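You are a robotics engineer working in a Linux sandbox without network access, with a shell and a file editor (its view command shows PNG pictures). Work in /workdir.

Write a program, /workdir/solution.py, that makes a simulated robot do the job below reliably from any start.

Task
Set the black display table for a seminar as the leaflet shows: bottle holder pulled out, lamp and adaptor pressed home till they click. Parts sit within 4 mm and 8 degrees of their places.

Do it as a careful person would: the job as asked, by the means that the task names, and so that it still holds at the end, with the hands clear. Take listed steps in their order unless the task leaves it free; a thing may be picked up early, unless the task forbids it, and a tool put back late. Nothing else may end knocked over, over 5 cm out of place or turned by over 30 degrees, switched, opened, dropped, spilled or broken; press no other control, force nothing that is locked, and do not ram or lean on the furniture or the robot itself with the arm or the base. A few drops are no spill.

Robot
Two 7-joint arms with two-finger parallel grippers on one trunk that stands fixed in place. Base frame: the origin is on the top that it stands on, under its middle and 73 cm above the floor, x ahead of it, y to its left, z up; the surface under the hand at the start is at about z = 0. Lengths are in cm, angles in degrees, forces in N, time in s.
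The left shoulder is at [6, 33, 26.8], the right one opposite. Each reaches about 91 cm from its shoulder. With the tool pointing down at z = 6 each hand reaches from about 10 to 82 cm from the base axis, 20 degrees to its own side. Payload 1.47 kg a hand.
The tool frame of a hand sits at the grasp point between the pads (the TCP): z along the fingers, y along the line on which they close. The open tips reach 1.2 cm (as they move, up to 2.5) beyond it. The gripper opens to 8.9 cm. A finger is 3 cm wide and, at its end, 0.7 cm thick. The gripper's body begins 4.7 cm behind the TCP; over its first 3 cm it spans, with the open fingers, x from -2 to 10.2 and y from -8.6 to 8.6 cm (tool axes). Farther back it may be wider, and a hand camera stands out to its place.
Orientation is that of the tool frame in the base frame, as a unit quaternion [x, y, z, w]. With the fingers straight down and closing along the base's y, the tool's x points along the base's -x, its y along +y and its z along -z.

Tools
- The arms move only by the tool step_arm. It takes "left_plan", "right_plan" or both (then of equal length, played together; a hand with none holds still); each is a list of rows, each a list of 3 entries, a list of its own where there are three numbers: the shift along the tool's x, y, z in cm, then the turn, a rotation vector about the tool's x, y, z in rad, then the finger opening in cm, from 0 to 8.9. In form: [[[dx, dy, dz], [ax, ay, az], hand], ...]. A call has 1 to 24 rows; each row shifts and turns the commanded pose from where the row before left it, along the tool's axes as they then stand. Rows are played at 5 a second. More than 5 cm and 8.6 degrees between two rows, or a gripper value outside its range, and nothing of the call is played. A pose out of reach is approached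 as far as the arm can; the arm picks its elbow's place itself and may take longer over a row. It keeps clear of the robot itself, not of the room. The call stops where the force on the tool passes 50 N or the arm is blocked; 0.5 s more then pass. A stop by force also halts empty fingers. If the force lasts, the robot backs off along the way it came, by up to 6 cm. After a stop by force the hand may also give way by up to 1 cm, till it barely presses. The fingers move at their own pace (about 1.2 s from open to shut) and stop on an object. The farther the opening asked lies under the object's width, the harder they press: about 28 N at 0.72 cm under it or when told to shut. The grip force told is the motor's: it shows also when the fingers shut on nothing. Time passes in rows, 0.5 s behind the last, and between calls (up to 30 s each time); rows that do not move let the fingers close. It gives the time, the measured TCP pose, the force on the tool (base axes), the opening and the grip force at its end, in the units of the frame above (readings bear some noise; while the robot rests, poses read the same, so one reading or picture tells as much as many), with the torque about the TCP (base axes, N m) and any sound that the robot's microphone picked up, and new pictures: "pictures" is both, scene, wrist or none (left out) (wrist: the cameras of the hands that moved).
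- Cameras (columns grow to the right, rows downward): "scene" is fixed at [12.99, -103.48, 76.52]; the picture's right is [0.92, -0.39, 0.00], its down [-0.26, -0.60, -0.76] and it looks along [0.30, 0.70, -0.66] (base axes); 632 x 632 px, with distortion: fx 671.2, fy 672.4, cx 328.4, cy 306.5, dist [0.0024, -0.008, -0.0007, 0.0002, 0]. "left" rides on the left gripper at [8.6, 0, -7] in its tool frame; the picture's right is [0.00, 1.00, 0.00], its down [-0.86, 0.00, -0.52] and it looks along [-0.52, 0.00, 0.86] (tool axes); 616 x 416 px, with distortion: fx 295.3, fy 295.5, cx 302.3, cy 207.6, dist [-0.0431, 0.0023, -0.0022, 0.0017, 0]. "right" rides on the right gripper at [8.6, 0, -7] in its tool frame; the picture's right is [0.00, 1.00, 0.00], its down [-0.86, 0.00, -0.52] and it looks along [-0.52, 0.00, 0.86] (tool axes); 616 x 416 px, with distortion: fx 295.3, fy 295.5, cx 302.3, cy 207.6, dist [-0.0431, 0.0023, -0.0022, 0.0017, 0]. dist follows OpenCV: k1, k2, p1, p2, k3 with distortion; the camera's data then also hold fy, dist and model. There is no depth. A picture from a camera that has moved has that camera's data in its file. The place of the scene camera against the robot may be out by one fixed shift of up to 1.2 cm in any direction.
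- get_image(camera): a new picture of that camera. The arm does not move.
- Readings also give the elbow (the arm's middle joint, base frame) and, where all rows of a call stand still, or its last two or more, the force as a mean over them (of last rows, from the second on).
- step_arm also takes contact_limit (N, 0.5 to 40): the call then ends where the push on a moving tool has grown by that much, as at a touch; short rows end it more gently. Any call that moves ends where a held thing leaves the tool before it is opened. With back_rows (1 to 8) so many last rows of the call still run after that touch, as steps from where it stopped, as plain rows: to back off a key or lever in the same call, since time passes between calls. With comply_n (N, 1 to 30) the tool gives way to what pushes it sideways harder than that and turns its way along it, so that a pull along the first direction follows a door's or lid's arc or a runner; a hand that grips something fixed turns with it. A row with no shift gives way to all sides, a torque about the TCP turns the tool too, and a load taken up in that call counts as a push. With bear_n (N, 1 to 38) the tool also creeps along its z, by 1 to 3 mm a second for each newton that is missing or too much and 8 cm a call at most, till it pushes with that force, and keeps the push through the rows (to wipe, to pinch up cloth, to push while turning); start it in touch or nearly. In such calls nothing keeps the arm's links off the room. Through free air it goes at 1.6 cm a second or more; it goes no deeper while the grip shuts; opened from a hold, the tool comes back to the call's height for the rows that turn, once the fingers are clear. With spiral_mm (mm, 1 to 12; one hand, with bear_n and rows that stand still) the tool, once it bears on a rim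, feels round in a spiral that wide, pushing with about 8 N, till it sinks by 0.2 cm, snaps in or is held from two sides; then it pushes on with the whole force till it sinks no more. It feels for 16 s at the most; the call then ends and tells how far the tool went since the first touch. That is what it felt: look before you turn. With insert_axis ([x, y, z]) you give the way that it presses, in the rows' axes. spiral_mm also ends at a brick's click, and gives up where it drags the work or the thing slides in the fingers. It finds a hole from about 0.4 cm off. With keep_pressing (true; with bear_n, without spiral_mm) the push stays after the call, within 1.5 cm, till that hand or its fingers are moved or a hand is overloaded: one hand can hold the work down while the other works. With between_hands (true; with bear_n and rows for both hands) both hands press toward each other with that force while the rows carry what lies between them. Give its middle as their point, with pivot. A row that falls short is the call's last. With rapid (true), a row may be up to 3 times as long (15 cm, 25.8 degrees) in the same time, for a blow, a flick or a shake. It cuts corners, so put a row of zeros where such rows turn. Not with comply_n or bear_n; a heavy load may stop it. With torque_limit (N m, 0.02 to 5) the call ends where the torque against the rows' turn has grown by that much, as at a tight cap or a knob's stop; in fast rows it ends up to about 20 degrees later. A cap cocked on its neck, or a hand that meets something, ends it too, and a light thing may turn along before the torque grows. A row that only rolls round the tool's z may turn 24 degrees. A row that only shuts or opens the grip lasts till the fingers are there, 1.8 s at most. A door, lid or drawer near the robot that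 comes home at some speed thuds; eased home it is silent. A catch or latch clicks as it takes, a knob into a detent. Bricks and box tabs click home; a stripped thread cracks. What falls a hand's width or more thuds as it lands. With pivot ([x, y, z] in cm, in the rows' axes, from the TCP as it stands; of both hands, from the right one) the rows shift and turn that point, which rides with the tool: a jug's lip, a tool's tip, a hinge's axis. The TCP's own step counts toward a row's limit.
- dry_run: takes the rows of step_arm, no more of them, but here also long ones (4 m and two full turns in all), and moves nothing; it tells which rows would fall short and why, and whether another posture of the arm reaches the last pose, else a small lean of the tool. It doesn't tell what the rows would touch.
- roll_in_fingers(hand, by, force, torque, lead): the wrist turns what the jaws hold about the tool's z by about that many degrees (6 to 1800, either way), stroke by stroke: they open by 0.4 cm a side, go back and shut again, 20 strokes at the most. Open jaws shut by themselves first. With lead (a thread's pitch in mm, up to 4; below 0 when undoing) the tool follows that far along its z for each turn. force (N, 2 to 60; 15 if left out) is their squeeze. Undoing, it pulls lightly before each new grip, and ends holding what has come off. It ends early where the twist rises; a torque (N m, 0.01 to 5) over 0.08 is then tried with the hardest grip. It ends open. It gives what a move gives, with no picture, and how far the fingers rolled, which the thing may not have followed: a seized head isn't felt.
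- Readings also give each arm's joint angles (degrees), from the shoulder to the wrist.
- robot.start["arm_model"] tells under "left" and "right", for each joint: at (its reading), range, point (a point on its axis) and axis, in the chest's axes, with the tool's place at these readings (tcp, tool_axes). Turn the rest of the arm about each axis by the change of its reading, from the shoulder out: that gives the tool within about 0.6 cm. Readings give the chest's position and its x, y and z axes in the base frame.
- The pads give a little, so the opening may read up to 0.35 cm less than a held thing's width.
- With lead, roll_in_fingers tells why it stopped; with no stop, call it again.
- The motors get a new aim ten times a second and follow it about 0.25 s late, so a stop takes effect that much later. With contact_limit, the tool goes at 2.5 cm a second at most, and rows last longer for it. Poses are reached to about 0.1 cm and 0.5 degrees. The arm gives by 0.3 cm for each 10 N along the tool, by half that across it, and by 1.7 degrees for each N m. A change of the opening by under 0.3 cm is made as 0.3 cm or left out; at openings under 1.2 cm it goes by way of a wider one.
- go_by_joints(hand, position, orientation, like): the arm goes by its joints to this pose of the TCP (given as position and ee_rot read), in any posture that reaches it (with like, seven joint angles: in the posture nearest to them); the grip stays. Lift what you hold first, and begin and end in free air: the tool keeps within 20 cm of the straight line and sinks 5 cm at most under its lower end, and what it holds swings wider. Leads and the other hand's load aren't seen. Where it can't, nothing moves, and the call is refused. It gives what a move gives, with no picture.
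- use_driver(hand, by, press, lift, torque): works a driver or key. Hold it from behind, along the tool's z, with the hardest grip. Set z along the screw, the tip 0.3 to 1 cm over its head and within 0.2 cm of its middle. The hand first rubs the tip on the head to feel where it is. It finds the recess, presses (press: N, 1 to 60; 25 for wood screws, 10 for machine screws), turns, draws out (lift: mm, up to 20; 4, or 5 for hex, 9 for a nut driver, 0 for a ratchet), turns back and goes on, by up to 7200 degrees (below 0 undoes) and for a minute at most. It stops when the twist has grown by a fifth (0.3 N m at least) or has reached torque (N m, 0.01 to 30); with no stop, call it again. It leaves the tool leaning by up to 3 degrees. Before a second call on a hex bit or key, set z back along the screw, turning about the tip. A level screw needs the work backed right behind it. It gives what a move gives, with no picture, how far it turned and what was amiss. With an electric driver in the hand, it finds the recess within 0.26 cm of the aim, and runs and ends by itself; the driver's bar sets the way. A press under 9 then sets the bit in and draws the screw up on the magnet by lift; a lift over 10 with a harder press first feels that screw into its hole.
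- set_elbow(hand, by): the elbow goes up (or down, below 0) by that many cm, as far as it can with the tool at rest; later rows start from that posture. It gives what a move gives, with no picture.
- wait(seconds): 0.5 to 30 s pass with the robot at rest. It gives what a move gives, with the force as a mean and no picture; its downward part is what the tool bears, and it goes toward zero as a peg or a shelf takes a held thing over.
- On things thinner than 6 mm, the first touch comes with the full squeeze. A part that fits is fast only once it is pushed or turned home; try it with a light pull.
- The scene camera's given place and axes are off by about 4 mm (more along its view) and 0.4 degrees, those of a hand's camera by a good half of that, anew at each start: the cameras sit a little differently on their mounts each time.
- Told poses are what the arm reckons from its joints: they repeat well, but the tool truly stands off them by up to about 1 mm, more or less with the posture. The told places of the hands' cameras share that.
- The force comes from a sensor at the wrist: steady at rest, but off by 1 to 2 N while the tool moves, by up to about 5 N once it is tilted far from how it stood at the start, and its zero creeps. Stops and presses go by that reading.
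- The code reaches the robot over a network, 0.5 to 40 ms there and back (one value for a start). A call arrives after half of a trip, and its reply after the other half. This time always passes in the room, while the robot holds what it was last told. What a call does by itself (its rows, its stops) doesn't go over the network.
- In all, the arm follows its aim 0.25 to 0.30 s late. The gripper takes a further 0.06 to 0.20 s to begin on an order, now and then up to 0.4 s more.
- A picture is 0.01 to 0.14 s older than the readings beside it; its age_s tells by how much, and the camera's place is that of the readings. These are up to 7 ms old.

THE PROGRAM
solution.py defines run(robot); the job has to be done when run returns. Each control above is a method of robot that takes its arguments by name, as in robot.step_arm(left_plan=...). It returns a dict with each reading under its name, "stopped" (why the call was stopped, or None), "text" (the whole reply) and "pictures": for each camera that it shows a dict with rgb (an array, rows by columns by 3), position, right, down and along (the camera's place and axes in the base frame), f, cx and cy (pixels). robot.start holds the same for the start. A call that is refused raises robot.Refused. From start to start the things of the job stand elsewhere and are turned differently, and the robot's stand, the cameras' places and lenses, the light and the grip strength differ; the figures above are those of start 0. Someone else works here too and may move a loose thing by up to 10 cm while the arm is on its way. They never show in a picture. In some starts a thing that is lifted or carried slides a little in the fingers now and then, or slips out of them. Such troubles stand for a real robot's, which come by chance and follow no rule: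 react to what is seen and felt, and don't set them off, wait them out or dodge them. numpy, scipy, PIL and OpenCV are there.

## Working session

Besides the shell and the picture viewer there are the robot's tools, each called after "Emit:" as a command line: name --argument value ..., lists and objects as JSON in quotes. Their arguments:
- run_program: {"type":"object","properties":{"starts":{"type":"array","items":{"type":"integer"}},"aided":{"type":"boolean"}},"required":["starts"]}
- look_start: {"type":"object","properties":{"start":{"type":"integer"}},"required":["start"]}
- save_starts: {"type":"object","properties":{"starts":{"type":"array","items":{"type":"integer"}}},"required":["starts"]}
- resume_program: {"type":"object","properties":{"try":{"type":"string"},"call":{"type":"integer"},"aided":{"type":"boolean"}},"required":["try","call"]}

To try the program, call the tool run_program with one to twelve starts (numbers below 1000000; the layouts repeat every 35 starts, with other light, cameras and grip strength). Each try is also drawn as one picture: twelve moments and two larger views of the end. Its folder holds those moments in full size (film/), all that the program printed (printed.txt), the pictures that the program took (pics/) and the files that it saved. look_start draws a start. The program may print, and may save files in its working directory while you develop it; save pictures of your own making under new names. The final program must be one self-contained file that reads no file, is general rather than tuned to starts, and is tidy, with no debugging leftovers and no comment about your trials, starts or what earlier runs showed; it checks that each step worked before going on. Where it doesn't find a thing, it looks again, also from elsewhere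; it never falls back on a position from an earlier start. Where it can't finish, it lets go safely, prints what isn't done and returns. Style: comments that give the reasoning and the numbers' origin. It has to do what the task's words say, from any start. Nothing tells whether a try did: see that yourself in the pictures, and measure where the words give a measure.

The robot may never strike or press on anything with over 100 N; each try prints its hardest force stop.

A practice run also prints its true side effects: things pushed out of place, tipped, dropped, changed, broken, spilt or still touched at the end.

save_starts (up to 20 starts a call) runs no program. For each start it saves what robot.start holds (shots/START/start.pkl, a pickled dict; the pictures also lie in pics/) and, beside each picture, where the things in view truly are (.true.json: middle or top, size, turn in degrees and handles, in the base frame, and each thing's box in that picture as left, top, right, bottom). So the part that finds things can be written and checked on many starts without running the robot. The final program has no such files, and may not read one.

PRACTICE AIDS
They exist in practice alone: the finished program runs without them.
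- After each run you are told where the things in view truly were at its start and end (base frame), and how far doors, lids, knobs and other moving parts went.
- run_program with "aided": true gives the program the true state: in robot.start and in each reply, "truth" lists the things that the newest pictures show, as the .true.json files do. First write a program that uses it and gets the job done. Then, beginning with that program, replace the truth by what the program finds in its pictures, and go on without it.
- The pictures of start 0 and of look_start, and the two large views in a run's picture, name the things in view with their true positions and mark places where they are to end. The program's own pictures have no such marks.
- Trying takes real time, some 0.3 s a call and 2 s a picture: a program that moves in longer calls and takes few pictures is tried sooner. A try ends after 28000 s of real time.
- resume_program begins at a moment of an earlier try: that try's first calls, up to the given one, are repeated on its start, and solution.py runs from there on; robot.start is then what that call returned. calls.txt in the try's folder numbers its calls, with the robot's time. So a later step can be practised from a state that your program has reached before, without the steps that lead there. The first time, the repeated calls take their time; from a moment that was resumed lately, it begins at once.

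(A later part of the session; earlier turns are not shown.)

```bash
cd /workdir && cat src/30_camera.py src/35_fitting.py
```

```text
# ---------------------------------------------------------------------------
# Pictures
# ---------------------------------------------------------------------------

def step_up(value, low, high):
    return np.clip((value - low) / (high - low), 0, 1)


def paint_map(rgb, paint):
    """How well each pixel matches a colour, 0 to 1; rgb is balanced so that the white
    socket plate reads 200. Log ratios hold in light and shade alike. Each limit lies
    between the part's own ratio and the worktop's: green - red -0.11, green - blue 0.19."""
    red, green, blue = np.moveaxis(np.log(rgb + 6.0), -1, 0)
    if paint == "green":
        return step_up(green - red, -0.09, -0.02) * step_up(green - blue, 0.28, 0.5)
    if paint == "blue":
        return step_up(green - red, 0.05, 0.22) * step_up(blue - green, 0.12, 0.27)
    if paint == "purple":
        return step_up(red - green, 0.05, 0.18) * step_up(blue - green, 0.15, 0.5)
    if paint == "teal":
        return step_up(green - red, 0.3, 0.5) * step_up(blue - green, 0.25, 0.12)
    if paint == "red":
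        return step_up(red - green, 0.14, 0.24) * step_up(np.abs(green - blue), 0.16, 0.07)
    if paint == "timber":
        return step_up(red - green, 0.14, 0.18) * step_up(green - blue, 0.18, 0.26)
    if paint == "white":
        return step_up(np.hypot(red - green, green - blue), 0.17, 0.07) * step_up(green, 4.3, 4.8)
    return step_up(green, 4.7, 4.25)  # black


def pick(image, pixels):
    """The image's values at sub-pixel places of any shape."""
    spots = pixels.reshape(-1, 2).astype(np.float32)
    # OpenCV takes maps of fewer than 32767 columns only.
    padded = np.resize(spots, (-(-len(spots) // 1024), 1024, 2))
    values = cv2.remap(image, padded, None, cv2.INTER_LINEAR, borderMode=cv2.BORDER_REPLICATE)
    return values.reshape(-1, *image.shape[2:])[:len(spots)].reshape(*pixels.shape[:-1], *image.shape[2:])


class Camera:
    """What is learned about one camera: the error of its mount and its colour cast."""

    def __init__(self):
        self.error = np.eye(4)
        self.gain = None


def finger_boxes(opening):
    """The fingers and their links as they hide things from the hand's camera."""
    half, tip = opening / 2, tip_reach(opening)
    boxes = []
    for side in (np.eye(4), turn("z", 180)):
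        boxes += [Box((-1.7, half, tip - 1.4), (1.7, half + 0.85, tip + 0.12), pose=side),
                  Box((-1.75, half, tip - 4.0), (1.75, half + 1.45, tip - 1.1), pose=side),
                  Box((-1.9, half, -9), (1.9, half + 5, tip - 3.2), pose=side)]
    return boxes + [Box((-3.5, -5.4, -15), (3.0, 5.4, -4.2))]


class Shot:
    """One picture of a hand's camera. The fingers and the robot's body hide part of it."""

    def __init__(self, picture, camera, tool, opening, body):
        self.camera, self.tool = camera, tool
        self.raw = picture["rgb"]
        self.focal = np.array([picture["f"], picture.get("fy", picture["f"])])
        self.centre = np.array([picture["cx"], picture["cy"]])
        self.dist = np.array(picture.get("dist", np.zeros(5)), float)
        self.told = at(*picture["position"])
        self.told[:3, :3] = Rotation.from_matrix(
            np.column_stack([picture["right"], picture["down"], picture["along"]])).as_matrix()
        self.own = [box.placed(tool) for box in finger_boxes(opening)]
        self.smooth = cv2.GaussianBlur(self.raw.astype(np.float32), (0, 0), 0.6)
        self.maps = {}
        if camera.gain is None:
            # Till the socket plate has been seen, the palest things stand in for it.
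            pixels = self.smooth.reshape(-1, 3)
            palest = pixels.min(axis=1)
            camera.gain = 200 / np.median(pixels[palest >= np.percentile(palest, 88)], axis=0)
        # The picture's corners lie 52 degrees off its middle.
        centres = body[:, :3] - self.eye
        self.body = body[centres @ self.pose[:3, 2] + body[:, 3] > 0.6 * length(centres)]

    @property
    def pose(self):
        return self.told @ self.camera.error

    @property
    def eye(self):
        return place_of(self.pose)

    def painted(self, paint):
        key = (paint, *self.camera.gain)
        if key not in self.maps:
            self.maps[key] = paint_map(self.smooth * self.camera.gain, paint).astype(np.float32)
        return self.maps[key]

    def project(self, points):
        local = carry(inverse(self.pose), points)
        # Far outside the picture the lens model folds back, so such rays are clipped.
        x, y = np.moveaxis(np.clip(local[..., :2] / np.maximum(local[..., 2:], 0.1), -1.8, 1.8), -1, 0)
        k1, k2, p1, p2, k3 = self.dist
        r2 = x * x + y * y
        radial = 1 + r2 * (k1 + r2 * (k2 + r2 * k3))
        return self.centre + self.focal * np.stack([x * radial + 2 * p1 * x * y + p2 * (r2 + 2 * x * x),
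                                                    y * radial + 2 * p2 * x * y + p1 * (r2 + 2 * y * y)], axis=-1)

    def sees(self, points, boxes=(), border=4):
        """Which points are in the picture and not behind the fingers or the boxes."""
        points = np.atleast_2d(points)
        pixels = self.project(points)
        seen = ((pixels > border) & (pixels < np.array(self.raw.shape[1::-1]) - 1 - border)).all(axis=1)
        seen &= (points - self.eye) @ self.pose[:3, 2] > 2
        for box, margin in [(box, 0.0) for box in self.own] + [(box, 0.15) for box in boxes]:
            seen[seen] = ~box.hides(self.eye, points[seen], margin)
        rays, centres = points[seen] - self.eye, self.body[:, :3] - self.eye
        ahead = unit(rays) @ centres.T
        seen[seen] = ~((ahead > 0) & (ahead < length(rays)[:, None])
                       & ((centres ** 2).sum(axis=1) - ahead ** 2 < self.body[:, 3] ** 2)).any(axis=1)
        return seen

    def lines(self, shape, pose, boxes):
        """The lines of the shape that this picture should show."""
        lines = shape.lines(carry(inverse(pose), self.eye))
        if not len(lines):
            return lines
        return lines.only(self.sees(carry(pose, lines.points + 0.02 * lines.outward), boxes))

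    def draw(self, lines, pose):
        """The lines' pixels, and unit vectors across them that point outward."""
        pixels = self.project(carry(pose, lines.points))
        onward = unit(self.project(carry(pose, lines.points + 0.02 * lines.directions)) - pixels)
        across = onward[:, ::-1] * [1, -1]
        outward = self.project(carry(pose, lines.points + 0.02 * lines.outward)) - pixels
        return pixels, across * np.where((across * outward).sum(axis=1) < 0, -1, 1)[:, None]

    def edge_strength(self, pixels, across, paints, reach):
        """Offsets across each line (pixels), and how much each looks like its edge."""
        offsets = np.arange(-reach - 2, reach + 2.1, 0.5)
        spots = pixels[:, None] + offsets[:, None] * across[:, None]
        sideways = 1.2 * across[:, None, ::-1] * [1, -1]
        colour = sum(pick(self.smooth, spots + k * sideways) for k in (-1, 0, 1)) / 3
        change = colour[:, 5:-3] - colour[:, 3:-5]
        # Contrast counts against the brightness there; 25 levels keep grain in the dark down.
        strength = length(change) / (length(colour[:, 1:-7] + colour[:, 7:-1]) / 2 + 25)
        for paint in set(paints) - {""}:
            rows = paints == paint
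            if paint in ("light", "dark"):
                strength[rows] *= (change[rows].sum(axis=-1) < 0) == (paint == "light")
            else:
                match = pick(self.painted(paint), spots[rows])
                strength[rows] *= 0.25 + 0.75 * np.clip(match[:, :-8] - match[:, 8:], 0, 1)
        return offsets[4:-4], strength

    def edges(self, pixels, across, paints, reach):
        """The best edge within reach across each line: its offset, and a weight 0 to 1."""
        offsets, strength = self.edge_strength(pixels, across, paints, reach + 0.5)
        before, middle, after = strength[:, :-2], strength[:, 1:-1], strength[:, 2:]
        offsets = offsets[1:-1]
        merit = np.sqrt(middle) * (middle >= before) * (middle > after) * np.exp(-0.5 * (offsets / reach) ** 2)
        best = (np.arange(len(pixels)), merit.argmax(axis=1))
        bend = np.minimum(before[best] - 2 * middle[best] + after[best], -1e-9)
        offset = offsets[best[1]] + 0.25 * np.clip((before[best] - after[best]) / bend, -1, 1)
        return offset, (merit[best] > 0) * step_up(middle[best], 0.015, 0.07)

    def slopes(self, points, across):
        """Pixels across each line for a cm along each base axis."""
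        pixels = self.project(points)
        return np.column_stack([((self.project(points + 0.01 * axis) - pixels) * across).sum(axis=1) * 100
                                for axis in np.eye(3)])
# ---------------------------------------------------------------------------
# Finding shapes in pictures, and fitting them to the edges there
# ---------------------------------------------------------------------------

# support is the share of the shape's visible lines that lie on edges of the right
# colour, and count how many points of them are visible.
Fit = collections.namedtuple("Fit", "pose support count")
Trace = collections.namedtuple("Trace", "shot points pixels across paints slopes")


def spread(x=0.0, y=0.0, z=0.0, roll=0.0, pitch=0.0, yaw=0.0):
    """How far a pose may be off (one standard deviation), in cm and rad."""
    return np.maximum([x, y, z, *np.radians([roll, pitch, yaw])], 1e-5)


def traces(shape, pose, shots, boxes):
    """The shape's lines in each of the pictures that shows some."""
    for shot in shots:
        lines = shot.lines(shape, pose, boxes)
        if len(lines) > 3:
            points, (pixels, across) = carry(pose, lines.points), shot.draw(lines, pose)
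            yield Trace(shot, points, pixels, across, lines.paints, shot.slopes(points, across))


def lever(trace, frame):
    """Pixels across each line for each cm and rad by which it moves in that frame."""
    local, slopes = carry(inverse(frame), trace.points), trace.slopes @ frame[:3, :3]
    return np.hstack([slopes, np.cross(local, slopes)])


def nearest_edges(trace, reach):
    """The offsets and weights of the edges within reach cm, or 2 pixels, of the lines."""
    pixels = np.ceil(max(2.0, reach * np.median(length(trace.slopes))))
    return trace.shot.edges(trace.pixels, trace.across, trace.paints, pixels)


def robust_step(levers, offsets, weights, moved, spreads):
    """The least squares step onto the edges, with outliers given less and less say."""
    step = np.zeros(len(moved))
    for scale in (3.0, 1.5, 1.0, 0.7, 0.7):
        weighted = levers.T * (weights / (1 + ((offsets - levers @ step) / scale) ** 2))
        step = np.linalg.solve(weighted @ levers + np.diag(spreads ** -2), weighted @ offsets - moved / spreads ** 2)
    return step


def best_leap(seen, frame, spreads):
    """Of many motions within the spreads, the one that puts most lines on edges.
    This keeps a fit from settling on the nearest edge when that is the wrong one."""
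    motions = np.random.default_rng(0).standard_normal((1500, 6)) * np.linspace(0, 1.3, 1500)[:, None] ** 0.3
    merit, count = np.zeros(len(motions)), 0
    for trace in seen:
        shifts = (motions * spreads) @ lever(trace, frame).T
        reach = np.ceil(min(40.0, np.percentile(np.abs(shifts), 99) + 2))
        strength = step_up(trace.shot.edge_strength(trace.pixels, trace.across, trace.paints, reach)[1], 0.015, 0.15)
        blur = 1.5 + reach / 10
        strength = np.pad(cv2.GaussianBlur(strength.astype(np.float32), (31, 1), blur), ((0, 0), (1, 1)))
        columns = np.clip(np.round(2 * (shifts + reach)).astype(int) + 1, 0, strength.shape[1] - 1)
        merit += strength[np.arange(len(strength)), columns].sum(axis=1)
        count += len(strength)
    return motions[np.argmax(merit / max(count, 1) - 0.002 * (motions ** 2).sum(axis=1))] * spreads


def fit(shape, pose, shots, boxes, spreads, axes=np.eye(4), leaps=1):
    """Fit the shape to the pictures' edges, starting from pose. The spreads are about
    the shape's middle, along axes; the boxes hide what lies behind them."""
    frame = axes.copy()
    frame[:3, 3] = carry(pose, shape.middle)
    moved, start = np.zeros(6), inverse(frame) @ pose
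    for stage, reach in enumerate([None] * leaps + [0.3, 0.15, 0.1]):
        here = frame @ twist(moved)
        seen = list(traces(shape, here @ start, shots, boxes))
        if not seen:
            return Fit(pose, 0.0, 0)
        pivot = at(*place_of(here) - place_of(frame)) @ frame
        if reach is None:
            moved += best_leap(seen, pivot, spreads / 2 ** stage)
        else:
            offsets, weights = np.hstack([nearest_edges(trace, reach) for trace in seen])
            levers = np.vstack([lever(trace, pivot) for trace in seen])
            step = robust_step(levers, offsets, weights, moved, spreads)
            moved += step
    # An edge counts if it lies within a pixel and a half, or within a millimetre.
    near = np.abs(offsets - levers @ step) < np.maximum(1.5, 0.1 * length(levers[:, :3]))
    painted = np.concatenate([paint_inside(trace) for trace in seen])
    return Fit(frame @ twist(moved) @ start, float((weights * near * painted).mean()), len(weights))


def paint_inside(trace):
    """How well the colour just inside each line matches; 1 where it has no colour."""
    match = np.ones(len(trace.points))
    for paint in set(trace.paints) - {"", "light", "dark"}:
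        rows = trace.paints == paint
        match[rows] = pick(trace.shot.painted(paint), (trace.pixels - 2.5 * trace.across)[rows])
    return 0.3 + 0.7 * match


def calibrate(shape, pose, shots, boxes):
    """Fit the cameras' mounts and the place of a shape that stands level, together.
    Seen from all sides, an error of the one cannot pass for an error of the other."""
    cameras = list(dict.fromkeys(shot.camera for shot in shots))
    spreads = np.concatenate([spread(1, 1, yaw=2)] + [spread(0.3, 0.3, 0.3, 0.4, 0.4, 0.4)] * len(cameras))
    moved, start = np.zeros(len(spreads)), pose
    for reach in (0.6, 0.4, 0.25, 0.15, 0.1):
        levers, edges = [], []
        for trace in traces(shape, pose, shots, boxes):
            levers.append(np.hstack([lever(trace, pose)] + [
                -lever(trace, trace.shot.pose) * (camera is trace.shot.camera) for camera in cameras]))
            edges.append(nearest_edges(trace, reach))
        moved += robust_step(np.vstack(levers), *np.hstack(edges), moved, spreads)
        pose = start @ twist(moved[:6])
        for camera, error in zip(cameras, moved[6:].reshape(-1, 6)):
            camera.error = twist(error)
    return pose


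def agreement(paint, points, shots, boxes):
    """How well the pictures that show each point agree that it has this colour."""
    votes, views = np.zeros(len(points)), np.zeros(len(points))
    for shot in shots:
        seen = shot.sees(points, boxes)
        if seen.any():
            votes[seen] += pick(shot.painted(paint), shot.project(points[seen]))
            views += seen
    # A place that few pictures show says little either way.
    return (votes + 0.1) / (views + 0.5)


def stencil(corners, cell):
    """Weights that give the mean inside a level outline less the mean just around it."""
    half = int(length(corners[:, :2]).max() / cell) + 5
    inside = np.zeros((2 * half + 1, 2 * half + 1), np.uint8)
    cv2.fillConvexPoly(inside, np.round((corners[:, 1::-1] / cell + half) * 16).astype(np.int32), 1, shift=4)
    around = cv2.dilate(inside, np.ones((9, 9), np.uint8)) - inside
    return inside / inside.sum() - around / around.sum()


def sightings(faces, yaws, area, level, shots, boxes, count=4):
    """Level poses at that height and within the Box area for a thing with these faces,
    best first. The pictures are laid over each other at the height of each face:
    there alone they agree on that face's colour, and its outline is sought in that."""
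    cell = max(0.25, min(np.ptp(face.corners[:, :2], axis=0).min() for face in faces) / 20)
    grid = np.stack(np.meshgrid(*(np.arange(area.low[i], area.high[i], cell) for i in (0, 1)), level,
                                indexing="ij"), axis=-1)[:, :, 0]
    merits = 0
    for face in faces:
        points = carry(area.pose, grid.reshape(-1, 3)) + face.corners[0, 2] * UP
        agreed = agreement(face.paint, points, shots, boxes).reshape(grid.shape[:2])
        merits += np.array([cv2.filter2D(agreed, -1, stencil(carry(turn("z", yaw), face.corners), cell))
                            for yaw in yaws]) / len(faces)
    merit, turned, found = merits.max(axis=0), merits.argmax(axis=0), []
    while len(found) < count and merit.max() > 0.08:
        best = np.unravel_index(merit.argmax(), merit.shape)
        found.append(area.pose @ flat(*grid[best][:2], yaws[turned[best]], level))
        merit[length(grid - grid[best]) < 2.5] = 0
    return found
```

```bash
cd /workdir && cat src/40_parts.py src/50_arm.py
```

```text
# ---------------------------------------------------------------------------
# The things of the job. Sizes were measured with the hand cameras and by touch.
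# ---------------------------------------------------------------------------

# The table's frame: origin on the worktop under the middle of its front edge,
# x away from the robot, y to the left.
TOP = 6.7                      # height of the table's top
POCKET = (9.92, 6.85)          # for the pen block; its rim stands 0.2 proud
SOCKET = (10.42, -10.11)       # for the adaptor; its plate stands 0.3 proud
LAMP_FOOT = (9.92, -22.29)     # for the post; its rim stands 0.2 proud
SLOT_X, LONG_SLOT_Y, SHORT_SLOT_Y = 2.74, -1.49, -18.43
SLOT_WIDTH, SLOT_DEPTH = 1.46, 1.3
HOLDER_Y, HOLDER_TRAVEL = 18.4, 8.6
BLOCK_HOLES = (-1.6, 1.6)
HUB = 5.6                      # the lamp head's socket lies this far along its x
WEDGE = 33                     # degrees by which a device leans in its slot
ALL_ROUND = range(0, 360, 30)
ROLLS = (0, 12, -12)
SPARE = 1.2       # the fingers open this much wider than what they take or leave
VIEW_RISE = 9.0   # from this far above a grip, the camera has the part in its middle

WORKTOP = Box((-60, -200, -20), (200, 200, 0))
# Other jobs stand to both sides, with leaflets of their own at the back, before the wall.
SURROUNDINGS = [Box((-15, 46, 0), (45, 110, 7)), Box((13, 53, 0), (45, 110, 35)),
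                Box((-15, -110, 0), (45, -47, 7)), Box((10, -110, 0), (45, -49, 35)),
                Box((42, -200, 0), (60, 200, 200))]


def centred(size, corner=0.0):
    return Box(-np.array(size) / 2, np.array(size) / 2, corner)


# A way to take a part: the width held, and the tool's pose in the part's frame.
# A rough grip serves to move the part, but not to fit it.
Grip = collections.namedtuple("Grip", "cost width tool rough")


def grips_from_above(point, yaws, width, bite, cost=0.0, rough=False, shifts=(0,), rolls=(0,)):
    """Grips whose tips reach bite under the point. To keep off things beside the part,
    the tool may shift or pitch between the pads, or roll a little against them;
    it then stays higher, so that the tips' corners go no deeper."""
    grips = []
    for yaw, shift, roll, pitch in itertools.product(yaws, shifts, rolls, (0, 15, -15, 30, -30, 45, -45)):
        higher = 1.5 * abs(np.sin(np.radians(pitch))) + (width + SPARE) / 2 * abs(np.sin(np.radians(roll)))
        tool = (at(*point) @ at(0, 0, higher - bite) @ turn("z", yaw) @ at(shift, 0, 0) @ DOWN
                @ turn("x", roll) @ turn("y", pitch) @ at(0, 0, -tip_reach(width)))
        grips.append(Grip(cost + abs(pitch) / 10 + abs(roll) / 4 + 1.5 * abs(shift), width, tool, rough or roll != 0))
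    return grips


class Part:
    """A thing, with its pose once it has been found. The frame of a loose part lies
    in its middle, z up as it stands."""

    def __init__(self, name, shape, boxes, grips=(), alike=(0,)):
        self.name, self.shape, self.boxes = name, shape, boxes
        self.grips = sorted(grips, key=lambda grip: grip.cost)
        self.alike = [turn("z", yaw) for yaw in alike]   # turns that leave it the same
        self.pose = None

    def spheres(self):
        return np.vstack([box.spheres() for box in self.boxes])

    def offset(self, pose):
        """Distance and angle between the part and pose, turns that leave it the same aside."""
        if len(self.alike) == len(ALL_ROUND):
            return gap(self.pose, pose)[0], np.degrees(np.arccos(min(1.0, self.pose[:3, 2] @ pose[:3, 2])))
        return min((gap(self.pose @ alike, pose) for alike in self.alike), key=lambda both: both[1])

    def placed(self):
        return [] if self.pose is None else [box.placed(self.pose) for box in self.boxes]


def make_parts():
    def marker(name):
        return Part(name, Shape([Piece(np.vstack([ring(0.6, 2.2), ring(0.52, 5.8)]), "purple", 0.1),
                                 Piece(np.vstack([ring(0.6, -5.8), ring(0.6, 2.0)]), "white", 0.1)],
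                                faces=[Mark(ring(0.65, 5.6), "purple")]),
                    [centred((1.4, 1.4, 11.8), 0.7)],
                    grips_from_above((0, 0, 5.9), ALL_ROUND, 1.4, 3.2), ALL_ROUND)

    parts = [
        Part("table",
             Shape(marks=[Mark(oblong(*POCKET, TOP + 0.2, 4.15, 6.95), "light"),
                          Mark(oblong(*SOCKET, TOP + 0.15, 8.39, 8.39), "white"),
                          Mark(oblong(*LAMP_FOOT, TOP + 0.2, 2.11, 2.11), "light"),
                          Mark(oblong(SLOT_X, LONG_SLOT_Y, TOP, SLOT_WIDTH, 23.41), "dark"),
                          Mark(oblong(SLOT_X, SHORT_SLOT_Y, TOP, SLOT_WIDTH, 8.43), "dark")],
                   faces=[Mark(oblong(7.5, 0, TOP, 15, 54.6), "black"), Mark(oblong(*SOCKET, TOP, 8.4, 8.4), "white")],
                   spacing=0.4),
             [Box((0, -27.3, 4.9), (40.2, 27.3, TOP), corner=3)]),
        # The leaflet's frame lies under the middle of its lower edge; it leans back by 27 degrees.
        Part("leaflet",
             Shape(marks=[Mark([(5.4, 21, TOP + 10.7), (0, 21, TOP + 0.1), (0, -21, TOP + 0.1), (5.4, -21, TOP + 10.7)],
                               "white", normal=(-0.89, 0, 0.45), closed=False)], spacing=0.8),
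             [Box((0, -21, 0), (1, 21, 29.7), pose=at(0, 0, TOP) @ turn("y", 27)),
              Box((7, -21, TOP), (19.3, 21, TOP + 14))]),
        # The holder's frame is the table's, moved to the holder's middle line and out with it.
        Part("bottle holder", None, [Box((0, -4.1, 2), (11.6, 4.1, 4.9)), Box((-1.75, -1, 5.1), (0, 1, 7.1))],
             grips_from_above((-2.05, 0, 7.1), (0, 180), 2.0, 1.9)),
        Part("marker board", None, [centred((11.6, 14, 3.6))]),
        Part("device block", None, [centred((9, 17, 3))]),
        Part("adaptor rest", None, [centred((6.4, 4.4, 2.5))]),
        Part("pen block",
             Shape([Piece.box((-3, -1.6, -2.2), (3, 1.6, 2.2), "green", 0.1)],
                   [Mark(ring(0.9, 2.2, hole), "dark") for hole in BLOCK_HOLES],
                   [Mark(oblong(0, 0, 2.2, 6, 3.2), "green")]),
             [centred((6, 3.2, 4.4))],
             grips_from_above((0, 0, 2.2), (0, 180), 3.2, 1.8, shifts=(0, 1.5, -1.5), rolls=ROLLS)
             + grips_from_above((0, 0, 2.2), (90, 270), 6.0, 1.8, cost=0.7, shifts=(0, 1, -1)), (0, 180)),
        marker("first marker"), marker("second marker"),
        Part("adaptor",
             Shape([Piece.box((-2.2, -1.5, -1.05), (2.2, 1.5, 2.95), "blue", 0.45)],
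                   faces=[Mark(oblong(0, 0, 2.7, 4.4, 3), "blue")]),
             [centred((4.4, 3, 5.9))],
             grips_from_above((0, 0, 2.95), (0, 180), 3.0, 2.8, shifts=(0, 1, -1))
             + grips_from_above((0, 0, 2.95), (0, 180), 3.0, 1.8, cost=1.5, shifts=(0, 1, -1), rolls=ROLLS)
             + grips_from_above((0, 0, 2.95), (90, 270), 4.4, 2.4, cost=0.7, shifts=(0, 0.7, -0.7)), (0, 180)),
        Part("lamp post",
             Shape([Piece.box((-0.6, -0.6, -8.5), (0.6, 0.6, 8.5), None, 0.05)],
                   [Mark(oblong(0, 0, 8.5, 1.2, 1.2))], [Mark(oblong(0, 0, 8.5, 1.2, 1.2), "white")]),
             [centred((1.2, 1.2, 17))],
             grips_from_above((0, 0, 8.5), (0, 90, 180, 270), 1.2, 3.5), (0, 90, 180, 270)),
        Part("lamp head",
             Shape([Piece.box((-6.9, -1.3, 0.1), (6.9, 1.3, 1), "white", 0.15),
                    Piece.box((4.3, -1.3, -1), (6.9, 1.3, 0.1), "white", 0.05)],
                   faces=[Mark(oblong(0, 0, 1, 13.8, 2.6), "white")]),
             [centred((13.8, 2.6, 2))],
             grips_from_above((5.3, 0, 1), (0, 180), 2.6, 1.6, rolls=ROLLS)
             + [grip for x in (3, 0.5, -2.5, -5) for grip in
                grips_from_above((x, 0, 1), (0, 180), 2.6, 1.6, cost=abs(x) / 3, rough=True, rolls=ROLLS)]),
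        Part("bottle",
             Shape([Piece(np.vstack([ring(1.5, 6.55), ring(1.5, 8.25)]), "teal", 0.05)],
                   faces=[Mark(ring(1.55, 8.1), "teal")]),
             [Box((-2.9, -2.9, -8.3), (2.9, 2.9, 3.7), 2.9), Box((-2.3, -2.3, 1.7), (2.3, 2.3, 6.3), 2.3),
              Box((-1.55, -1.55, 5.2), (1.55, 1.55, 8.3), 1.55)],
             grips_from_above((0, 0, 8.3), ALL_ROUND, 3.1, 1.8), ALL_ROUND),
        # The devices' screens face along their -y.
        Part("tablet",
             Shape([Piece.box((-10.65, -0.4, -6.9), (10.65, 0.4, 6.9), None, 0.3)],
                   faces=[Mark(oblong(0, 0, 6.8, 21, 0.8), "white")], spacing=0.5),
             [centred((21.3, 1, 13.8))], grips_from_above((0, 0, 6.9), (0, 180), 0.8, 3.2)),
        Part("phone",
             Shape([Piece.box((-3.4, -0.4, -7), (3.4, 0.4, 7), None, 0.3)],
                   faces=[Mark(oblong(0, 0, 5.5, 6.8, 0.8), "red")]),
             [centred((6.8, 0.8, 14))], grips_from_above((0, 0, 7), (0, 180), 0.8, 3.2))]
    return {part.name: part for part in parts}


class Seat:
    """Where a part goes: its pose when home, in the frame of the thing that takes it.
    It enters by depth, under push N. A device in a slot then comes to lean back."""

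    def __init__(self, part, base, home, depth, push, clicks=False, leans=False):
        self.part, self.base, self.home = part, base, home
        self.depth, self.push, self.clicks, self.leans = depth, push, clicks, leans

    def leaned(self, degrees):
        """Turned about the slot's middle, with the lower corner kept on the slot's floor."""
        pivot = at(0, 0, self.part.boxes[0].low[2] + self.depth / 2)
        return (self.base.pose @ self.home @ at(0, 0, 0.5 * np.sin(np.radians(degrees)))
                @ pivot @ turn("x", -degrees) @ inverse(pivot))

    @property
    def pose(self):
        """Where the hand brings the part. At 6 degrees a device is sure to tip the
        right way, and the hand keeps off the lamp."""
        return self.leaned(6 if self.leans else 0)

    @property
    def rest(self):
        """Where the part ends. A device wedges in its slot."""
        return self.leaned(WEDGE if self.leans else 0)

    def parting(self, tool, width):
        """The tool poses and openings by which the hand leaves the part. A device is
        let down on the nearer finger, which backs off to 0.5 cm behind its top edge."""
        if not self.leans:
            return [(tool, width + SPARE), (raised(tool, VIEW_RISE), width + SPARE)]
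        upright = self.leaned(0) @ inverse(self.pose) @ tool
        back = self.base.pose[:3, 0] * (7.0 / 2 - 8.0)
        end = at(*back) @ raised(upright, -0.9)
        return [(tool, width + 0.6), (end, 7.0), (raised(end, VIEW_RISE), 7.0)]


def make_seats(parts):
    """The seats, in the leaflet's order."""
    table, block, post = parts["table"], parts["pen block"], parts["lamp post"]
    seats = [Seat(block, table, flat(*POCKET, 90, 6.9), 2.2, 4)]
    seats += [Seat(parts[name], block, at(hole, 0, 4.45), 3.65, 5)
              for name, hole in zip(("first marker", "second marker"), BLOCK_HOLES)]
    seats += [Seat(parts["adaptor"], table, flat(*SOCKET, 90, 8.05), 1.9, 30, clicks=True),
              Seat(post, table, flat(*LAMP_FOOT, 0, 12.7), 2.7, 30, clicks=True),
              Seat(parts["lamp head"], post, flat(0, 0, -90, 8.3) @ at(-HUB, 0, 0), 1.2, 30, clicks=True),
              Seat(parts["bottle"], parts["bottle holder"], at(4.25, 0, 9.5), 3.7, 4),
              Seat(parts["tablet"], table, flat(SLOT_X, LONG_SLOT_Y, 90, TOP - SLOT_DEPTH + 6.9),
                   SLOT_DEPTH, 3, leans=True),
              Seat(parts["phone"], table, flat(SLOT_X, SHORT_SLOT_Y, 90, TOP - SLOT_DEPTH + 7),
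                   SLOT_DEPTH, 3, leans=True)]
    return {seat.part.name: seat for seat in seats}
# ---------------------------------------------------------------------------
# The arms' kinematics and outline
# ---------------------------------------------------------------------------

WIDE = 8.9
JOINT_ROOM = 5    # degrees; the robot refuses joint moves that end 2 degrees from a limit


def tip_reach(opening):
    """How far the tips stand beyond the TCP: the fingers swing on 5.5 cm links,
    from 1.2 cm when open to 2.5 cm when shut."""
    return np.sqrt(5.5 ** 2 - (opening / 2 - 0.9) ** 2) - 3.0


@functools.lru_cache(maxsize=64)
def hand_spheres(opening):
    """The hand as spheres (x, y, z, radius) in the tool frame, sized from pictures
    of one hand taken by the other. The first FINGER_SPHERES are the pads."""
    half, tip = opening / 2, tip_reach(opening)
    spheres = []
    for side in (-1, 1):
        spheres += [(x, side * (half + 0.35), tip - back, 0.35)
                    for x in (-1.15, -0.4, 0.4, 1.15) for back in (0.35, 1.0)]
        spheres += [(x, side * (half + 0.65), tip - back, 0.65)
                    for x in (-0.95, 0, 0.95) for back in (1.9, 2.9)]
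    for side in (-1, 1):
        knuckle = np.array([half + 1.2, tip - 4.3])
        corner = np.array([4.1 + 0.39 * opening, -4.3 - 0.033 * opening ** 2])
        spheres += [(x, side * (half + 1.0), tip - 4.1, 1.0) for x in (-0.6, 0.6)]
        for share in (0.35, 0.7, 1.0):
            y, z = knuckle + share * (corner - knuckle)
            spheres.append((0, side * y, z, 0.75 + 0.4 * share))
        spheres.append((0, side * (corner[0] + 4.5) / 2, (corner[1] - 8.5) / 2, 1.1))
        spheres += [(x, side * y, -5.9, 1.5) for x in (-1.3, 1.3) for y in (1.3, 3.8)]
        spheres += [(0, side * 2.1, -9.0, 3.3), (0, side * 1.3, -12.5, 3.8),
                    (-4.2, side * 0.8, -9.5, 2.3)]
    spheres += [(9.4, 0, -7.8, 2.1), (7.0, 0, -9.8, 1.2), (5.0, 0, -11.2, 1.2), (0, -4.3, -16.5, 1.3)]
    spheres += [(0, 0, z, 4.0) for z in (-16, -19, -22, -25)]
    return np.array(spheres)


FINGER_SPHERES = 28


def moved_spheres(pose, spheres):
    """The spheres carried to a pose, or to each of a stack of poses."""
    centres = spheres[:, :3] @ np.swapaxes(pose[..., :3, :3], -1, -2) + pose[..., None, :3, 3]
    return np.concatenate([centres, np.broadcast_to(spheres[:, 3:], centres.shape[:-1] + (1,))], axis=-1)


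class Chain:
    """One arm's joints, from robot.start['arm_model']. Angles in rad."""

    def __init__(self, start, hand):
        model = start["arm_model"][hand]
        chest = at(*start["chest position"])
        chest[:3, :3] = np.array(start["chest axes"], float).T
        self.zero = np.radians(model["at"])
        self.low, self.high = np.radians(model["range"]).T
        self.points = carry(chest, model["point"])
        self.axes = unit(np.array(model["axis"]) @ chest[:3, :3].T)
        self.tool = at(*carry(chest, model["tcp"]))
        self.tool[:3, :3] = Rotation.from_matrix(
            chest[:3, :3] @ np.array(model["tool_axes"]).T).as_matrix()
        self.cross = np.array([np.cross(np.eye(3), axis) for axis in self.axes])
        self.shoulder = self.points[0]
        # The arms are mirror images: one counts its odd joints the other way.
        self.sense = np.sign(self.axes[0, 2])

    def forward(self, joints):
        """The tool's pose, and a point on each joint's axis with that axis.
        joints may also be a stack of postures."""
        angle = (joints - self.zero)[..., None, None]
        steps = np.zeros(joints.shape + (4, 4))
        steps[..., :3, :3] = np.eye(3) + np.sin(angle) * self.cross + (1 - np.cos(angle)) * (self.cross @ self.cross)
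        steps[..., :3, 3] = self.points - (steps[..., :3, :3] @ self.points[..., None])[..., 0]
        steps[..., 3, 3] = 1
        for i in range(1, 7):
            steps[..., i, :, :] = steps[..., i - 1, :, :] @ steps[..., i, :, :]
        turns = steps[..., :3, :3]
        return (steps[..., 6, :, :] @ self.tool, (turns @ self.points[..., None])[..., 0] + steps[..., :3, 3],
                (turns @ self.axes[..., None])[..., 0])

    def follow(self, pose, joints):
        """The joints near the given ones that put the tool at pose, else None.
        Joint 3, which swings the elbow, stays."""
        joints, free = joints.copy(), [0, 1, 3, 4, 5, 6]
        for _ in range(25):
            tool, points, axes = self.forward(joints)
            # 30 cm, about a link's length, weighs as much as one radian.
            error = np.r_[(place_of(pose) - place_of(tool)) / 30,
                          rotation_vector(pose[:3, :3] @ tool[:3, :3].T)]
            if length(error) < 1e-3:
                return joints
            slope = np.vstack([np.cross(axes, place_of(tool) - points).T / 30, axes.T])[:, free]
            step = np.linalg.solve(slope.T @ slope + 1e-4 * np.eye(6), slope.T @ error)
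            joints[free] += step / max(1.0, np.abs(step[:-1]).max() / 0.6)
        return None

    def room(self, joints):
        """Degrees to the nearest joint limit."""
        return np.degrees(min((joints - self.low).min(), (self.high - joints).min()))

    def strain(self, joints):
        """0 for an easy posture. Near a limit or full stretch the robot begins to
        swing the elbow by itself, which could not be foreseen."""
        room = np.degrees(np.minimum(joints - self.low, self.high - joints))
        stretch = length(self.forward(joints)[1][5] - self.shoulder)
        return 3 * (step_up(room, 22, 4) ** 2).sum() + 2 * step_up(stretch, 66, 72) + abs(joints[2])

    def solve(self, pose, swing=0.0):
        """Elbow-up joints for pose, with joint 3 at swing degrees, else None."""
        wrist = carry(pose, [0, 0, -24.7]) - self.shoulder
        if length(wrist) > 72.5:
            return None
        bearing = np.arctan2(wrist[1], wrist[0])
        swing = np.radians(swing)
        joints = np.array([self.sense * bearing - 0.7 * swing, -0.3, swing, 2.0, 0, 1.4, 0])
        rolled = rotation_vector(inverse(self.forward(joints)[0]) @ pose)[2]
        joints[6] = self.sense * rolled
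        joints = self.follow(pose, joints)
        if joints is None:
            return None
        joints[6] = (joints[6] + np.pi) % (2 * np.pi) - np.pi
        return joints if self.room(joints) > JOINT_ROOM else None

    def link_spheres(self, points, axes):
        """The links as spheres, from the foot out. Each link bulges to one side."""
        shoulder, top, elbow, wrist = (points[..., i, :] for i in (1, 2, 3, 5))
        first, second, third = (self.sense * axes[..., i, :] for i in (1, 3, 5))
        upper, fore = unit(top - shoulder), self.sense * axes[..., 4, :]
        rows = [(shoulder - drop * UP, 5.0) for drop in (25, 20, 15, 10, 5)]
        rows += [(shoulder, 5.2), (shoulder + 7.5 * first, 5.0), (shoulder + 7.5 * first + 7 * upper, 4.8),
                 (shoulder + 3 * first + 14 * upper, 5.0), (shoulder + 21 * upper, 4.8),
                 (elbow, 5.0), (elbow - 7 * second, 4.8), ((elbow + wrist - 24 * fore) / 2 - 7 * second, 4.5),
                 (wrist - 23 * fore - 2 * second, 4.6), (wrist - 17 * fore, 4.2),
                 (wrist - 12 * fore - 2 * third, 4.2), (wrist - 6 * fore - 6 * third, 3.8),
                 (wrist - 6 * third, 4.0), (wrist, 4.4)]
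        centres = np.stack([centre for centre, _ in rows], axis=-2)
        radii = np.broadcast_to([[radius] for _, radius in rows], centres.shape[:-1] + (1,))
        return np.concatenate([centres, radii], axis=-1)


# Which of link_spheres belong to the column and upper arm, and which to the forearm.
NEAR_LINKS, FAR_LINKS = slice(0, 10), slice(14, None)

# The camera mast between the arms, with its foot.
MAST = np.array([(0, 0, 3, 4.7), (0, 0, 8, 4.0), (4, 0, 11.5, 3.2), (0, 0, 11.5, 3.2), (-6.5, 0, 11.5, 3.4)]
                + [(-15 * share, 0, 12 + 54 * share, 2.0) for share in np.linspace(0, 1, 20)] + [(-11, 0, 79, 6)])


def sphere_gaps(ones, others):
    """For each posture, the least gap between two sets of spheres."""
    apart = length(ones[..., :, None, :3] - others[..., None, :, :3])
    return (apart - ones[..., :, None, 3] - others[..., None, :, 3]).min(axis=(-1, -2))
```

```bash
cd /workdir && cat src/55_motion.py src/60_planning.py
```

```text
# ---------------------------------------------------------------------------
# Moving an arm
# ---------------------------------------------------------------------------

# The hand's camera: its place in the tool frame, and the way that it looks.
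LENS, GAZE = np.array([8.56, 0.0, -7.0]), np.array([-0.518, 0.0, 0.856])
SWINGS = (0, 30, -30, 60, -60)   # elbow postures that are tried, as joint 3's angle
ROOM = 1.5        # cm kept from everything in joint moves, which end up to 2 degrees off in posture
SKY = 21.0        # nothing loose is taller than the 18.2 cm post; long moves stay above this
# How far each joint can move the hand, cm for a rad: sets how finely a move is checked.
LEVERS = np.array([65, 65, 45, 50, 25, 30, 13.0])
STIFFNESS = 30.0  # N for each cm that the arm gives along the tool


def viewpoint(like, point, distance):
    """The tool pose, turned as like, whose camera has the point in its middle."""
    pose = like.copy()
    pose[:3, 3] = point - like[:3, :3] @ (LENS + distance * GAZE)
    return pose


def stations(poses, pace, degrees=8):
    """Poses along the straight legs between the given ones, pace cm apart at most."""
    way = [poses[0]]
    for one, two in zip(poses, poses[1:]):
        distance, angle = gap(one, two)
        count = int(max(distance / pace, angle / degrees)) + 1
        way += [between(one, two, k / count) for k in range(1, count + 1)]
    return np.array(way)


class Arm:
    def __init__(self, rig, hand):
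        self.rig, self.hand = rig, hand
        self.chain = Chain(rig.reading, hand)
        self.camera = Camera()
        self.asked = min(WIDE, self.opening)
        self.held = None       # the part in the hand,
        self.hold = None       # its pose in the tool frame,
        self.width = None      # and the opening that it was taken with

    def read(self, name):
        return self.rig.reading[f"{self.hand}_{name}"]

    @property
    def pose(self):
        pose = at(*self.read("position"))
        pose[:3, :3] = Rotation.from_quat(self.read("ee_rot")).as_matrix()
        return pose

    @property
    def joints(self):
        return np.radians(self.read("joint angles"))

    @property
    def opening(self):
        return self.read("opening")

    @property
    def force(self):
        return np.array(self.read("wrist_force"))

    @property
    def other(self):
        return self.rig.arms[HANDS[self.hand == "left"]]

    def outline(self):
        """The hand and what it holds, as spheres in the tool frame."""
        spheres = hand_spheres(round(self.opening, 1))
        return np.vstack([spheres, moved_spheres(self.hold, self.held.spheres)]) if self.held else spheres

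    def spheres(self):
        tool, points, axes = self.chain.forward(self.joints)
        return np.vstack([self.chain.link_spheres(points, axes), moved_spheres(tool, self.outline())])

    def surroundings(self):
        """The robot's parts that may hide things from this hand's camera, as spheres."""
        links = self.chain.link_spheres(*self.chain.forward(self.joints)[1:])
        others = self.other.spheres()
        return np.vstack([links[NEAR_LINKS], others[others[:, 3] > 1], MAST])

    def parked(self):
        """The posture in which this arm is out of the other's way: high, out to its
        side, and turned so far back that its bulging shoulder faces outward too."""
        side = np.sign(self.chain.shoulder[1])
        return self.chain.solve(flat(-11, 71 * side, 0, 42) @ DOWN)

    def clearances(self, postures, obstacles, outline, partner, finest=0.0):
        """For each posture: the least distance to the room or to the robot itself,
        and the height of the outline's lowest point. partner is the other arm's spheres.
        Only the outline's spheres from the radius finest up count against the room."""
        tools, points, axes = self.chain.forward(np.atleast_2d(postures))
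        links, hand = self.chain.link_spheres(points, axes), moved_spheres(tools, outline)
        moving = np.concatenate([links[:, 5:], hand], axis=1)
        clear = obstacles.clearances(moving[:, moving[0, :, 3] >= finest]).reshape(len(moving), -1).min(axis=1)
        own = np.minimum.reduce([sphere_gaps(moving, np.vstack([MAST, partner[partner[:, 3] > 0.7]])),
                                 sphere_gaps(hand, links[:, NEAR_LINKS]),
                                 sphere_gaps(links[:, FAR_LINKS], links[:, :6]) + 1.5])
        return np.minimum(clear, own), (hand[..., 2] - hand[..., 3]).min(axis=1)

    def posture(self, poses, obstacles, outline, load=np.zeros((0, 4))):
        """Joints for the first of the tool poses, with room all round for outline and
        load, from which the arm can slide on through the others while the other arm is
        parked. Gives the joints and the worst strain, or None."""
        loaded = np.vstack([outline, load])
        if obstacles.clearances(moved_spheres(poses[0], loaded)).min() < ROOM:
            return None
        partner = self.other.chain.link_spheres(*self.other.chain.forward(self.other.parked)[1:])
        for swing in SWINGS:
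            way = [self.chain.solve(poses[0], swing)]
            for pose in poses[1:]:
                way.append(None if way[-1] is None else self.chain.follow(pose, way[-1]))
            if any(joints is None or self.chain.room(joints) < JOINT_ROOM for joints in way):
                continue
            # Further on, the hand goes near things on purpose: only its larger spheres count.
            if (self.clearances(way[0], obstacles, loaded, partner)[0][0] >= ROOM
                    and self.clearances(way, obstacles, outline, partner, finest=3)[0].min() >= 1):
                return way[0], max(map(self.chain.strain, way))
        return None

    def route(self, goal, obstacles):
        """Postures that lead to goal by straight joint moves, else None. The way is
        searched through raised and drawn-in copies of both ends; low flight costs extra."""
        outline, partner, chain = self.outline(), self.other.spheres(), self.chain
        nodes = [self.joints, goal]
        ends, lowest = self.clearances(np.array(nodes), obstacles, outline, partner)
        for joints, low in zip(nodes[:2], lowest):
            tool = chain.forward(joints)[0]
            outward = (place_of(tool) - chain.shoulder) * [1, 1, 0]
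            rise = max(SKY + 1 - low, 0)
            for lift, radius in ((rise, None), (rise + 9, None), (rise, 32), (rise + 9, 40), (rise / 2, 28)):
                shift = lift * UP + (0 if radius is None else radius * unit(outward) - outward)
                node = chain.follow(at(*shift) @ tool, joints) if length(shift) > 1 else None
                if node is not None and chain.room(node) > JOINT_ROOM:
                    nodes.append(node)
        for one, two in itertools.combinations(list(nodes[2:]), 2):
            if abs(one[6] - two[6]) > 0.5 and gap(chain.forward(one)[0], chain.forward(two)[0])[0] > 15:
                nodes += [np.r_[one[:6], two[6]], np.r_[two[:6], one[6]]][:max(0, 24 - len(nodes))]

        def price(i, j):
            span = np.abs(nodes[j] - nodes[i]) @ LEVERS
            way = np.linspace(nodes[i], nodes[j], int(span / 3) + 3)
            clear, low = self.clearances(way, obstacles, outline, partner)
            # An end that lies in a tight place may be left or reached, but no closer.
            need = min([ROOM] + [ends[k] - 0.15 for k in (i, j) if k < 2])
            if clear.min() < need:
                return None
            sideways = length(np.diff(chain.forward(way)[0][:, :2, 3], axis=0))
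            return 25 + span + 12 * sideways @ step_up(low[1:], SKY, SKY - 3) + 10 * max(0, 3 - clear[1:-1].min())

        # Lazy shortest path: a leg is checked only once its bare length makes it the best.
        queue, done = [(0.0, 0.0, True, [0])], set()
        while queue:
            _, spent, checked, path = heapq.heappop(queue)
            if path[-1] in done:
                continue
            rest = np.abs(goal - nodes[path[-1]]) @ LEVERS
            if not checked:
                cost = price(*path[-2:])
                if cost is not None:
                    heapq.heappush(queue, (spent + cost + rest, spent + cost, True, path))
                continue
            if path[-1] == 1:
                return [nodes[i] for i in path[1:]]
            done.add(path[-1])
            for j in set(range(len(nodes))) - done:
                guess = 25 + (np.abs(nodes[j] - nodes[path[-1]]) + np.abs(goal - nodes[j])) @ LEVERS
                heapq.heappush(queue, (spent + guess, spent, False, path + [j]))
        return None

    def travel(self, goal, obstacles):
        """Go to the posture goal through free air."""
        way = self.route(goal, obstacles)
        if way is None:
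            raise Trouble(f"no free way for the {self.hand} arm")
        for node in way:
            # Hops of 45 degrees at most keep the robot's own joint move on the checked line.
            start = self.joints
            hops = int(np.abs(node - start)[:6].max() / np.radians(45)) + 1
            for joints in np.linspace(start, node, hops + 1)[1:]:
                tool = self.chain.forward(joints)[0]
                reply = self.rig.call("go_by_joints", hand=self.hand, position=place_of(tool).tolist(),
                                      orientation=Rotation.from_matrix(tool[:3, :3]).as_quat().tolist(),
                                      like=np.degrees(joints).tolist())
                if reply["stopped"] or gap(self.pose, tool)[0] > 1.5:
                    raise Trouble(f"the {self.hand} arm did not arrive: {reply['stopped']}")

    def park(self, obstacles):
        if np.abs(self.joints - self.parked).max() > 0.15:
            self.travel(self.parked, obstacles)

    def play(self, rows, **options):
        """Play rows, as many calls as they take. Gives why they stopped, or None."""
        for first in range(0, len(rows), 24):
            reply = self.rig.call("step_arm", **{f"{self.hand}_plan": rows[first:first + 24]}, **options)
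            if reply["stopped"]:
                return reply["stopped"]
        return None

    def slide(self, *poses, pace=2.0, opening=None, **options):
        """Move the tool along straight lines through the poses, pace cm a row,
        while the fingers go evenly to opening."""
        way = stations([self.pose, *poses], pace, min(3 * pace + 1, 8))
        steps = [inverse(one) @ two for one, two in zip(way, way[1:])]
        openings = np.linspace(self.asked, self.asked if opening is None else opening, len(way))[1:]
        self.asked = float(openings[-1])
        stopped = self.play([[place_of(step).tolist(), rotation_vector(step).tolist(), float(opening)]
                             for step, opening in zip(steps, openings)], **options)
        if not stopped and gap(self.pose, way[-1])[0] > 1.0:
            raise Trouble(f"the {self.hand} hand fell short of its aim")
        return stopped

    def stand(self, count=1, **options):
        return self.play([[[0, 0, 0], [0, 0, 0], self.asked]] * count, **options)

    def grip(self, opening):
        opening = float(np.clip(opening, 0, WIDE))
        if abs(opening - self.asked) > 0.1:
            self.asked = opening
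            self.stand()

    def look(self):
        # The arm trails its aim by 0.3 s and a picture is up to 0.14 s old: let it settle.
        self.rig.call("wait", seconds=0.5)
        picture = self.rig.call("get_image", camera=self.hand)["pictures"][self.hand]
        return Shot(picture, self.camera, self.pose, self.opening, self.surroundings())


class Rig:
    """The robot, with its newest readings and the sounds that it has heard."""

    def __init__(self, robot):
        self.robot, self.reading = robot, dict(robot.start)
        self.clicks = 0
        self.arms = {hand: Arm(self, hand) for hand in HANDS}

    def call(self, control, **arguments):
        try:
            reply = getattr(self.robot, control)(**arguments)
        except self.robot.Refused as refusal:
            raise Trouble(f"{control} was refused: {refusal}") from refusal
        self.reading.update(reply)
        self.clicks += any(sound in str(reply.get("heard")) for sound in ("snap", "click"))
        return reply
# ---------------------------------------------------------------------------
# Choosing a hand, a grip and a way
# ---------------------------------------------------------------------------

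Way = collections.namedtuple("Way", "cost joints")
Plan = collections.namedtuple("Plan", "cost arm grip joints")


class Scene:
    """What stands where, and what the arms can do about it."""

    def __init__(self, rig):
        self.arms = list(rig.arms.values())
        self.parts = make_parts()
        self.seats = make_seats(self.parts)
        self.table = self.parts["table"]

    def obstacles(self, *without):
        """The first two boxes are the surfaces that the fingers work close to."""
        if self.table.pose is None:
            # Before the table is found: anything low, and a leaflet as near as it can stand.
            return Obstacles([Box((-60, -200, -20), (200, 200, SKY - 2)), Box((40, -200, 0), (200, 200, 34))])
        return Obstacles([WORKTOP] + [box for part in self.parts.values() if part not in without
                                      for box in part.placed()]
                         + [box.placed(self.table.pose) for box in SURROUNDINGS])

    def go(self, arm, joints):
        obstacles = self.obstacles()
        arm.other.park(obstacles)
        arm.travel(joints, obstacles)

    def beside(self, seat, *without):
        """What the hand has to keep off at the seat. A loose base lies under the part."""
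        return self.obstacles(seat.part, *without, *[seat.base] * (seat.base.name in self.seats))

    def way_out(self, part):
        """The level shift that takes the part out from under the table's edge."""
        if place_of(part.pose)[2] < TOP - 2:
            slab = Obstacles(self.table.placed())
            spheres = moved_spheres(part.pose, part.spheres)
            spheres[:, 2] = TOP - 0.9
            for distance, way in itertools.product(range(12), ((-1, 0, 0), (0, 1, 0), (0, -1, 0))):
                shift = self.table.pose[:3, :3] @ way * distance
                if slab.clearances(spheres + [*shift, 0]).min() > 0.7:
                    return shift
        return np.zeros(3)

    @staticmethod
    def approach(arm, moves, obstacles, rises, load=np.zeros((0, 4))):
        """The Way to slide the hand through moves, which are (tool pose, opening),
        coming from one of the rises above the first; None if there is none."""
        poses, openings = zip(*moves)
        outlines = [hand_spheres(round(min(opening, WIDE), 1)) for opening in openings]
        spheres = np.array([moved_spheres(*pair) for pair in
                            [(raised(poses[0], rises[0]), outlines[0]), *zip(poses, outlines)]])
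        clear = obstacles.clearances(np.linspace(spheres[:-1], spheres[1:], 7)).min(axis=0)
        # The worktop's height is sure; a thing's place only to a few millimetres.
        if clear[0] < 0.15 or clear[1:].min() < 0.35:
            return None
        crowding = (step_up(clear[1], 0.8, 0.35) ** 2 + (step_up(clear[2:], 2.0, 0.35) ** 2).sum()) * 2
        for rise in rises:
            found = arm.posture([raised(poses[0], rise), *poses], obstacles, outlines[0], load)
            if found:
                return Way(crowding + found[1] + (rise - rises[0]) / 5, found[0])
        return None

    def way_to_take(self, arm, part, grip, obstacles):
        grasp = part.pose @ grip.tool
        out = at(*self.way_out(part)) @ raised(grasp, 0.3)
        return self.approach(arm, [(grasp, grip.width + SPARE), (out, grip.width), (raised(out, VIEW_RISE), grip.width)],
                             obstacles, VIEW_RISE + np.array([0, 5, 10]))

    def way_to_leave(self, arm, seat, hold, width, obstacles, known=None):
        """The cheapest Way to seat a part that sits in the hand as hold, and which of
        its like turns it then takes; None if there is none."""
        known, ways = {} if known is None else known, []
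        for alike in seat.part.alike:
            tool = seat.pose @ alike @ inverse(hold)
            key = (arm.hand, width, (np.round(tool, 2) + 0).tobytes())
            if key not in known:
                known[key] = self.approach(arm, [(tool, width), *seat.parting(tool, width)], obstacles,
                                           seat.depth + np.array([3, 6, 10]), moved_spheres(hold, seat.part.spheres))
            if known[key]:
                ways.append((known[key], alike))
        return min(ways, key=lambda way: way[0].cost, default=None)

    def plan(self, seat, rough=False, ignoring=(), takes=None):
        """The cheapest Plan that brings a part from where it is to the seat, or None.
        takes keeps the ways to take it, for further calls with the part unmoved."""
        part, takes, known, best = seat.part, {} if takes is None else takes, {}, None
        obstacles, beside = self.obstacles(part, *ignoring), self.beside(seat, *ignoring)
        for (number, grip), arm in itertools.product(enumerate(part.grips), self.arms):
            if best and grip.cost >= best.cost - 0.2:
                break
            if grip.rough and not rough:
                continue
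            if (number, arm) not in takes:
                takes[number, arm] = self.way_to_take(arm, part, grip, obstacles)
            take = takes[number, arm]
            if not take or (best and grip.cost + take.cost >= best.cost):
                continue
            leave = self.way_to_leave(arm, seat, inverse(grip.tool), grip.width, beside, known)
            if leave and (not best or grip.cost + take.cost + leave[0].cost < best.cost):
                best = Plan(grip.cost + take.cost + leave[0].cost, arm, grip, take.joints)
        return best

    def plan_pull(self, ignoring=()):
        """The cheapest Plan that draws the bottle holder out by its knob, or None."""
        holder, plans = self.parts["bottle holder"], []
        out = self.table.pose @ at(-HOLDER_TRAVEL, HOLDER_Y)
        loose = [box for seat in self.seats.values() if seat.part not in ignoring for box in seat.part.placed()]
        if Obstacles(loose).clearances(moved_spheres(out, holder.spheres)).min() < 1:
            return None
        obstacles = self.obstacles(holder, *ignoring)
        for grip, arm in itertools.product(holder.grips, self.arms):
            poses = holder.pose @ grip.tool, out @ grip.tool, raised(out @ grip.tool, VIEW_RISE)
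            way = self.approach(arm, [(pose, grip.width + SPARE) for pose in poses], obstacles, [VIEW_RISE])
            if way:
                plans.append(Plan(grip.cost + way.cost, arm, grip, way.joints))
        return min(plans, key=lambda plan: plan.cost, default=None)

    def free_spots(self, part):
        """Places where the part can wait, those farthest from all other work first."""
        spots = [carry(self.table.pose, (x, y, TOP)) for x in (5, 8) for y in (15, 18.5, 22)]
        spots += [np.array([x, y, 0.0]) for x in (9, 14, 19) for y in range(-21, 22, 6)]
        busy = [seat.part.pose for seat in self.seats.values() if seat.part is not part]
        busy += [self.table.pose @ at(x, y) for x, y in (POCKET, SOCKET, LAMP_FOOT, (-3, -8), (-3, 5),
                                                         (-4, HOLDER_Y), (-10, HOLDER_Y))]
        busy = np.array([place_of(pose)[:2] for pose in busy if pose is not None])
        return sorted(spots, key=lambda spot: -length(busy - spot[:2]).min())

    def detour(self, seat):
        """A waiting place for the seat's part, from which it can be brought on to the
        seat. Gives the cost of both moves and that place as a Seat, or None."""
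        part, takes, best, tried = seat.part, {}, None, 0
        here, obstacles = part.pose, self.obstacles(part)
        for spot in self.free_spots(part):
            for yaw in range(0, 360, 45) if len(part.alike) < 4 else [0]:
                pose = flat(spot[0], spot[1], yaw, spot[2] - part.boxes[0].low[2])
                if obstacles.clearances(moved_spheres(raised(pose, 1.5), part.spheres)).min() < 1.4:
                    continue
                stop = Seat(part, self.table, inverse(self.table.pose) @ pose, 0.0, 2)
                first = self.plan(stop, rough=True, takes=takes)
                if not first or (best and first.cost >= best[0]):
                    continue
                part.pose = pose
                second = self.plan(seat)
                part.pose, tried = here, tried + 1
                if second and (not best or first.cost + second.cost < best[0]):
                    best = first.cost + second.cost, stop
            if tried >= (3 if best else 12):
                break
        return best
```

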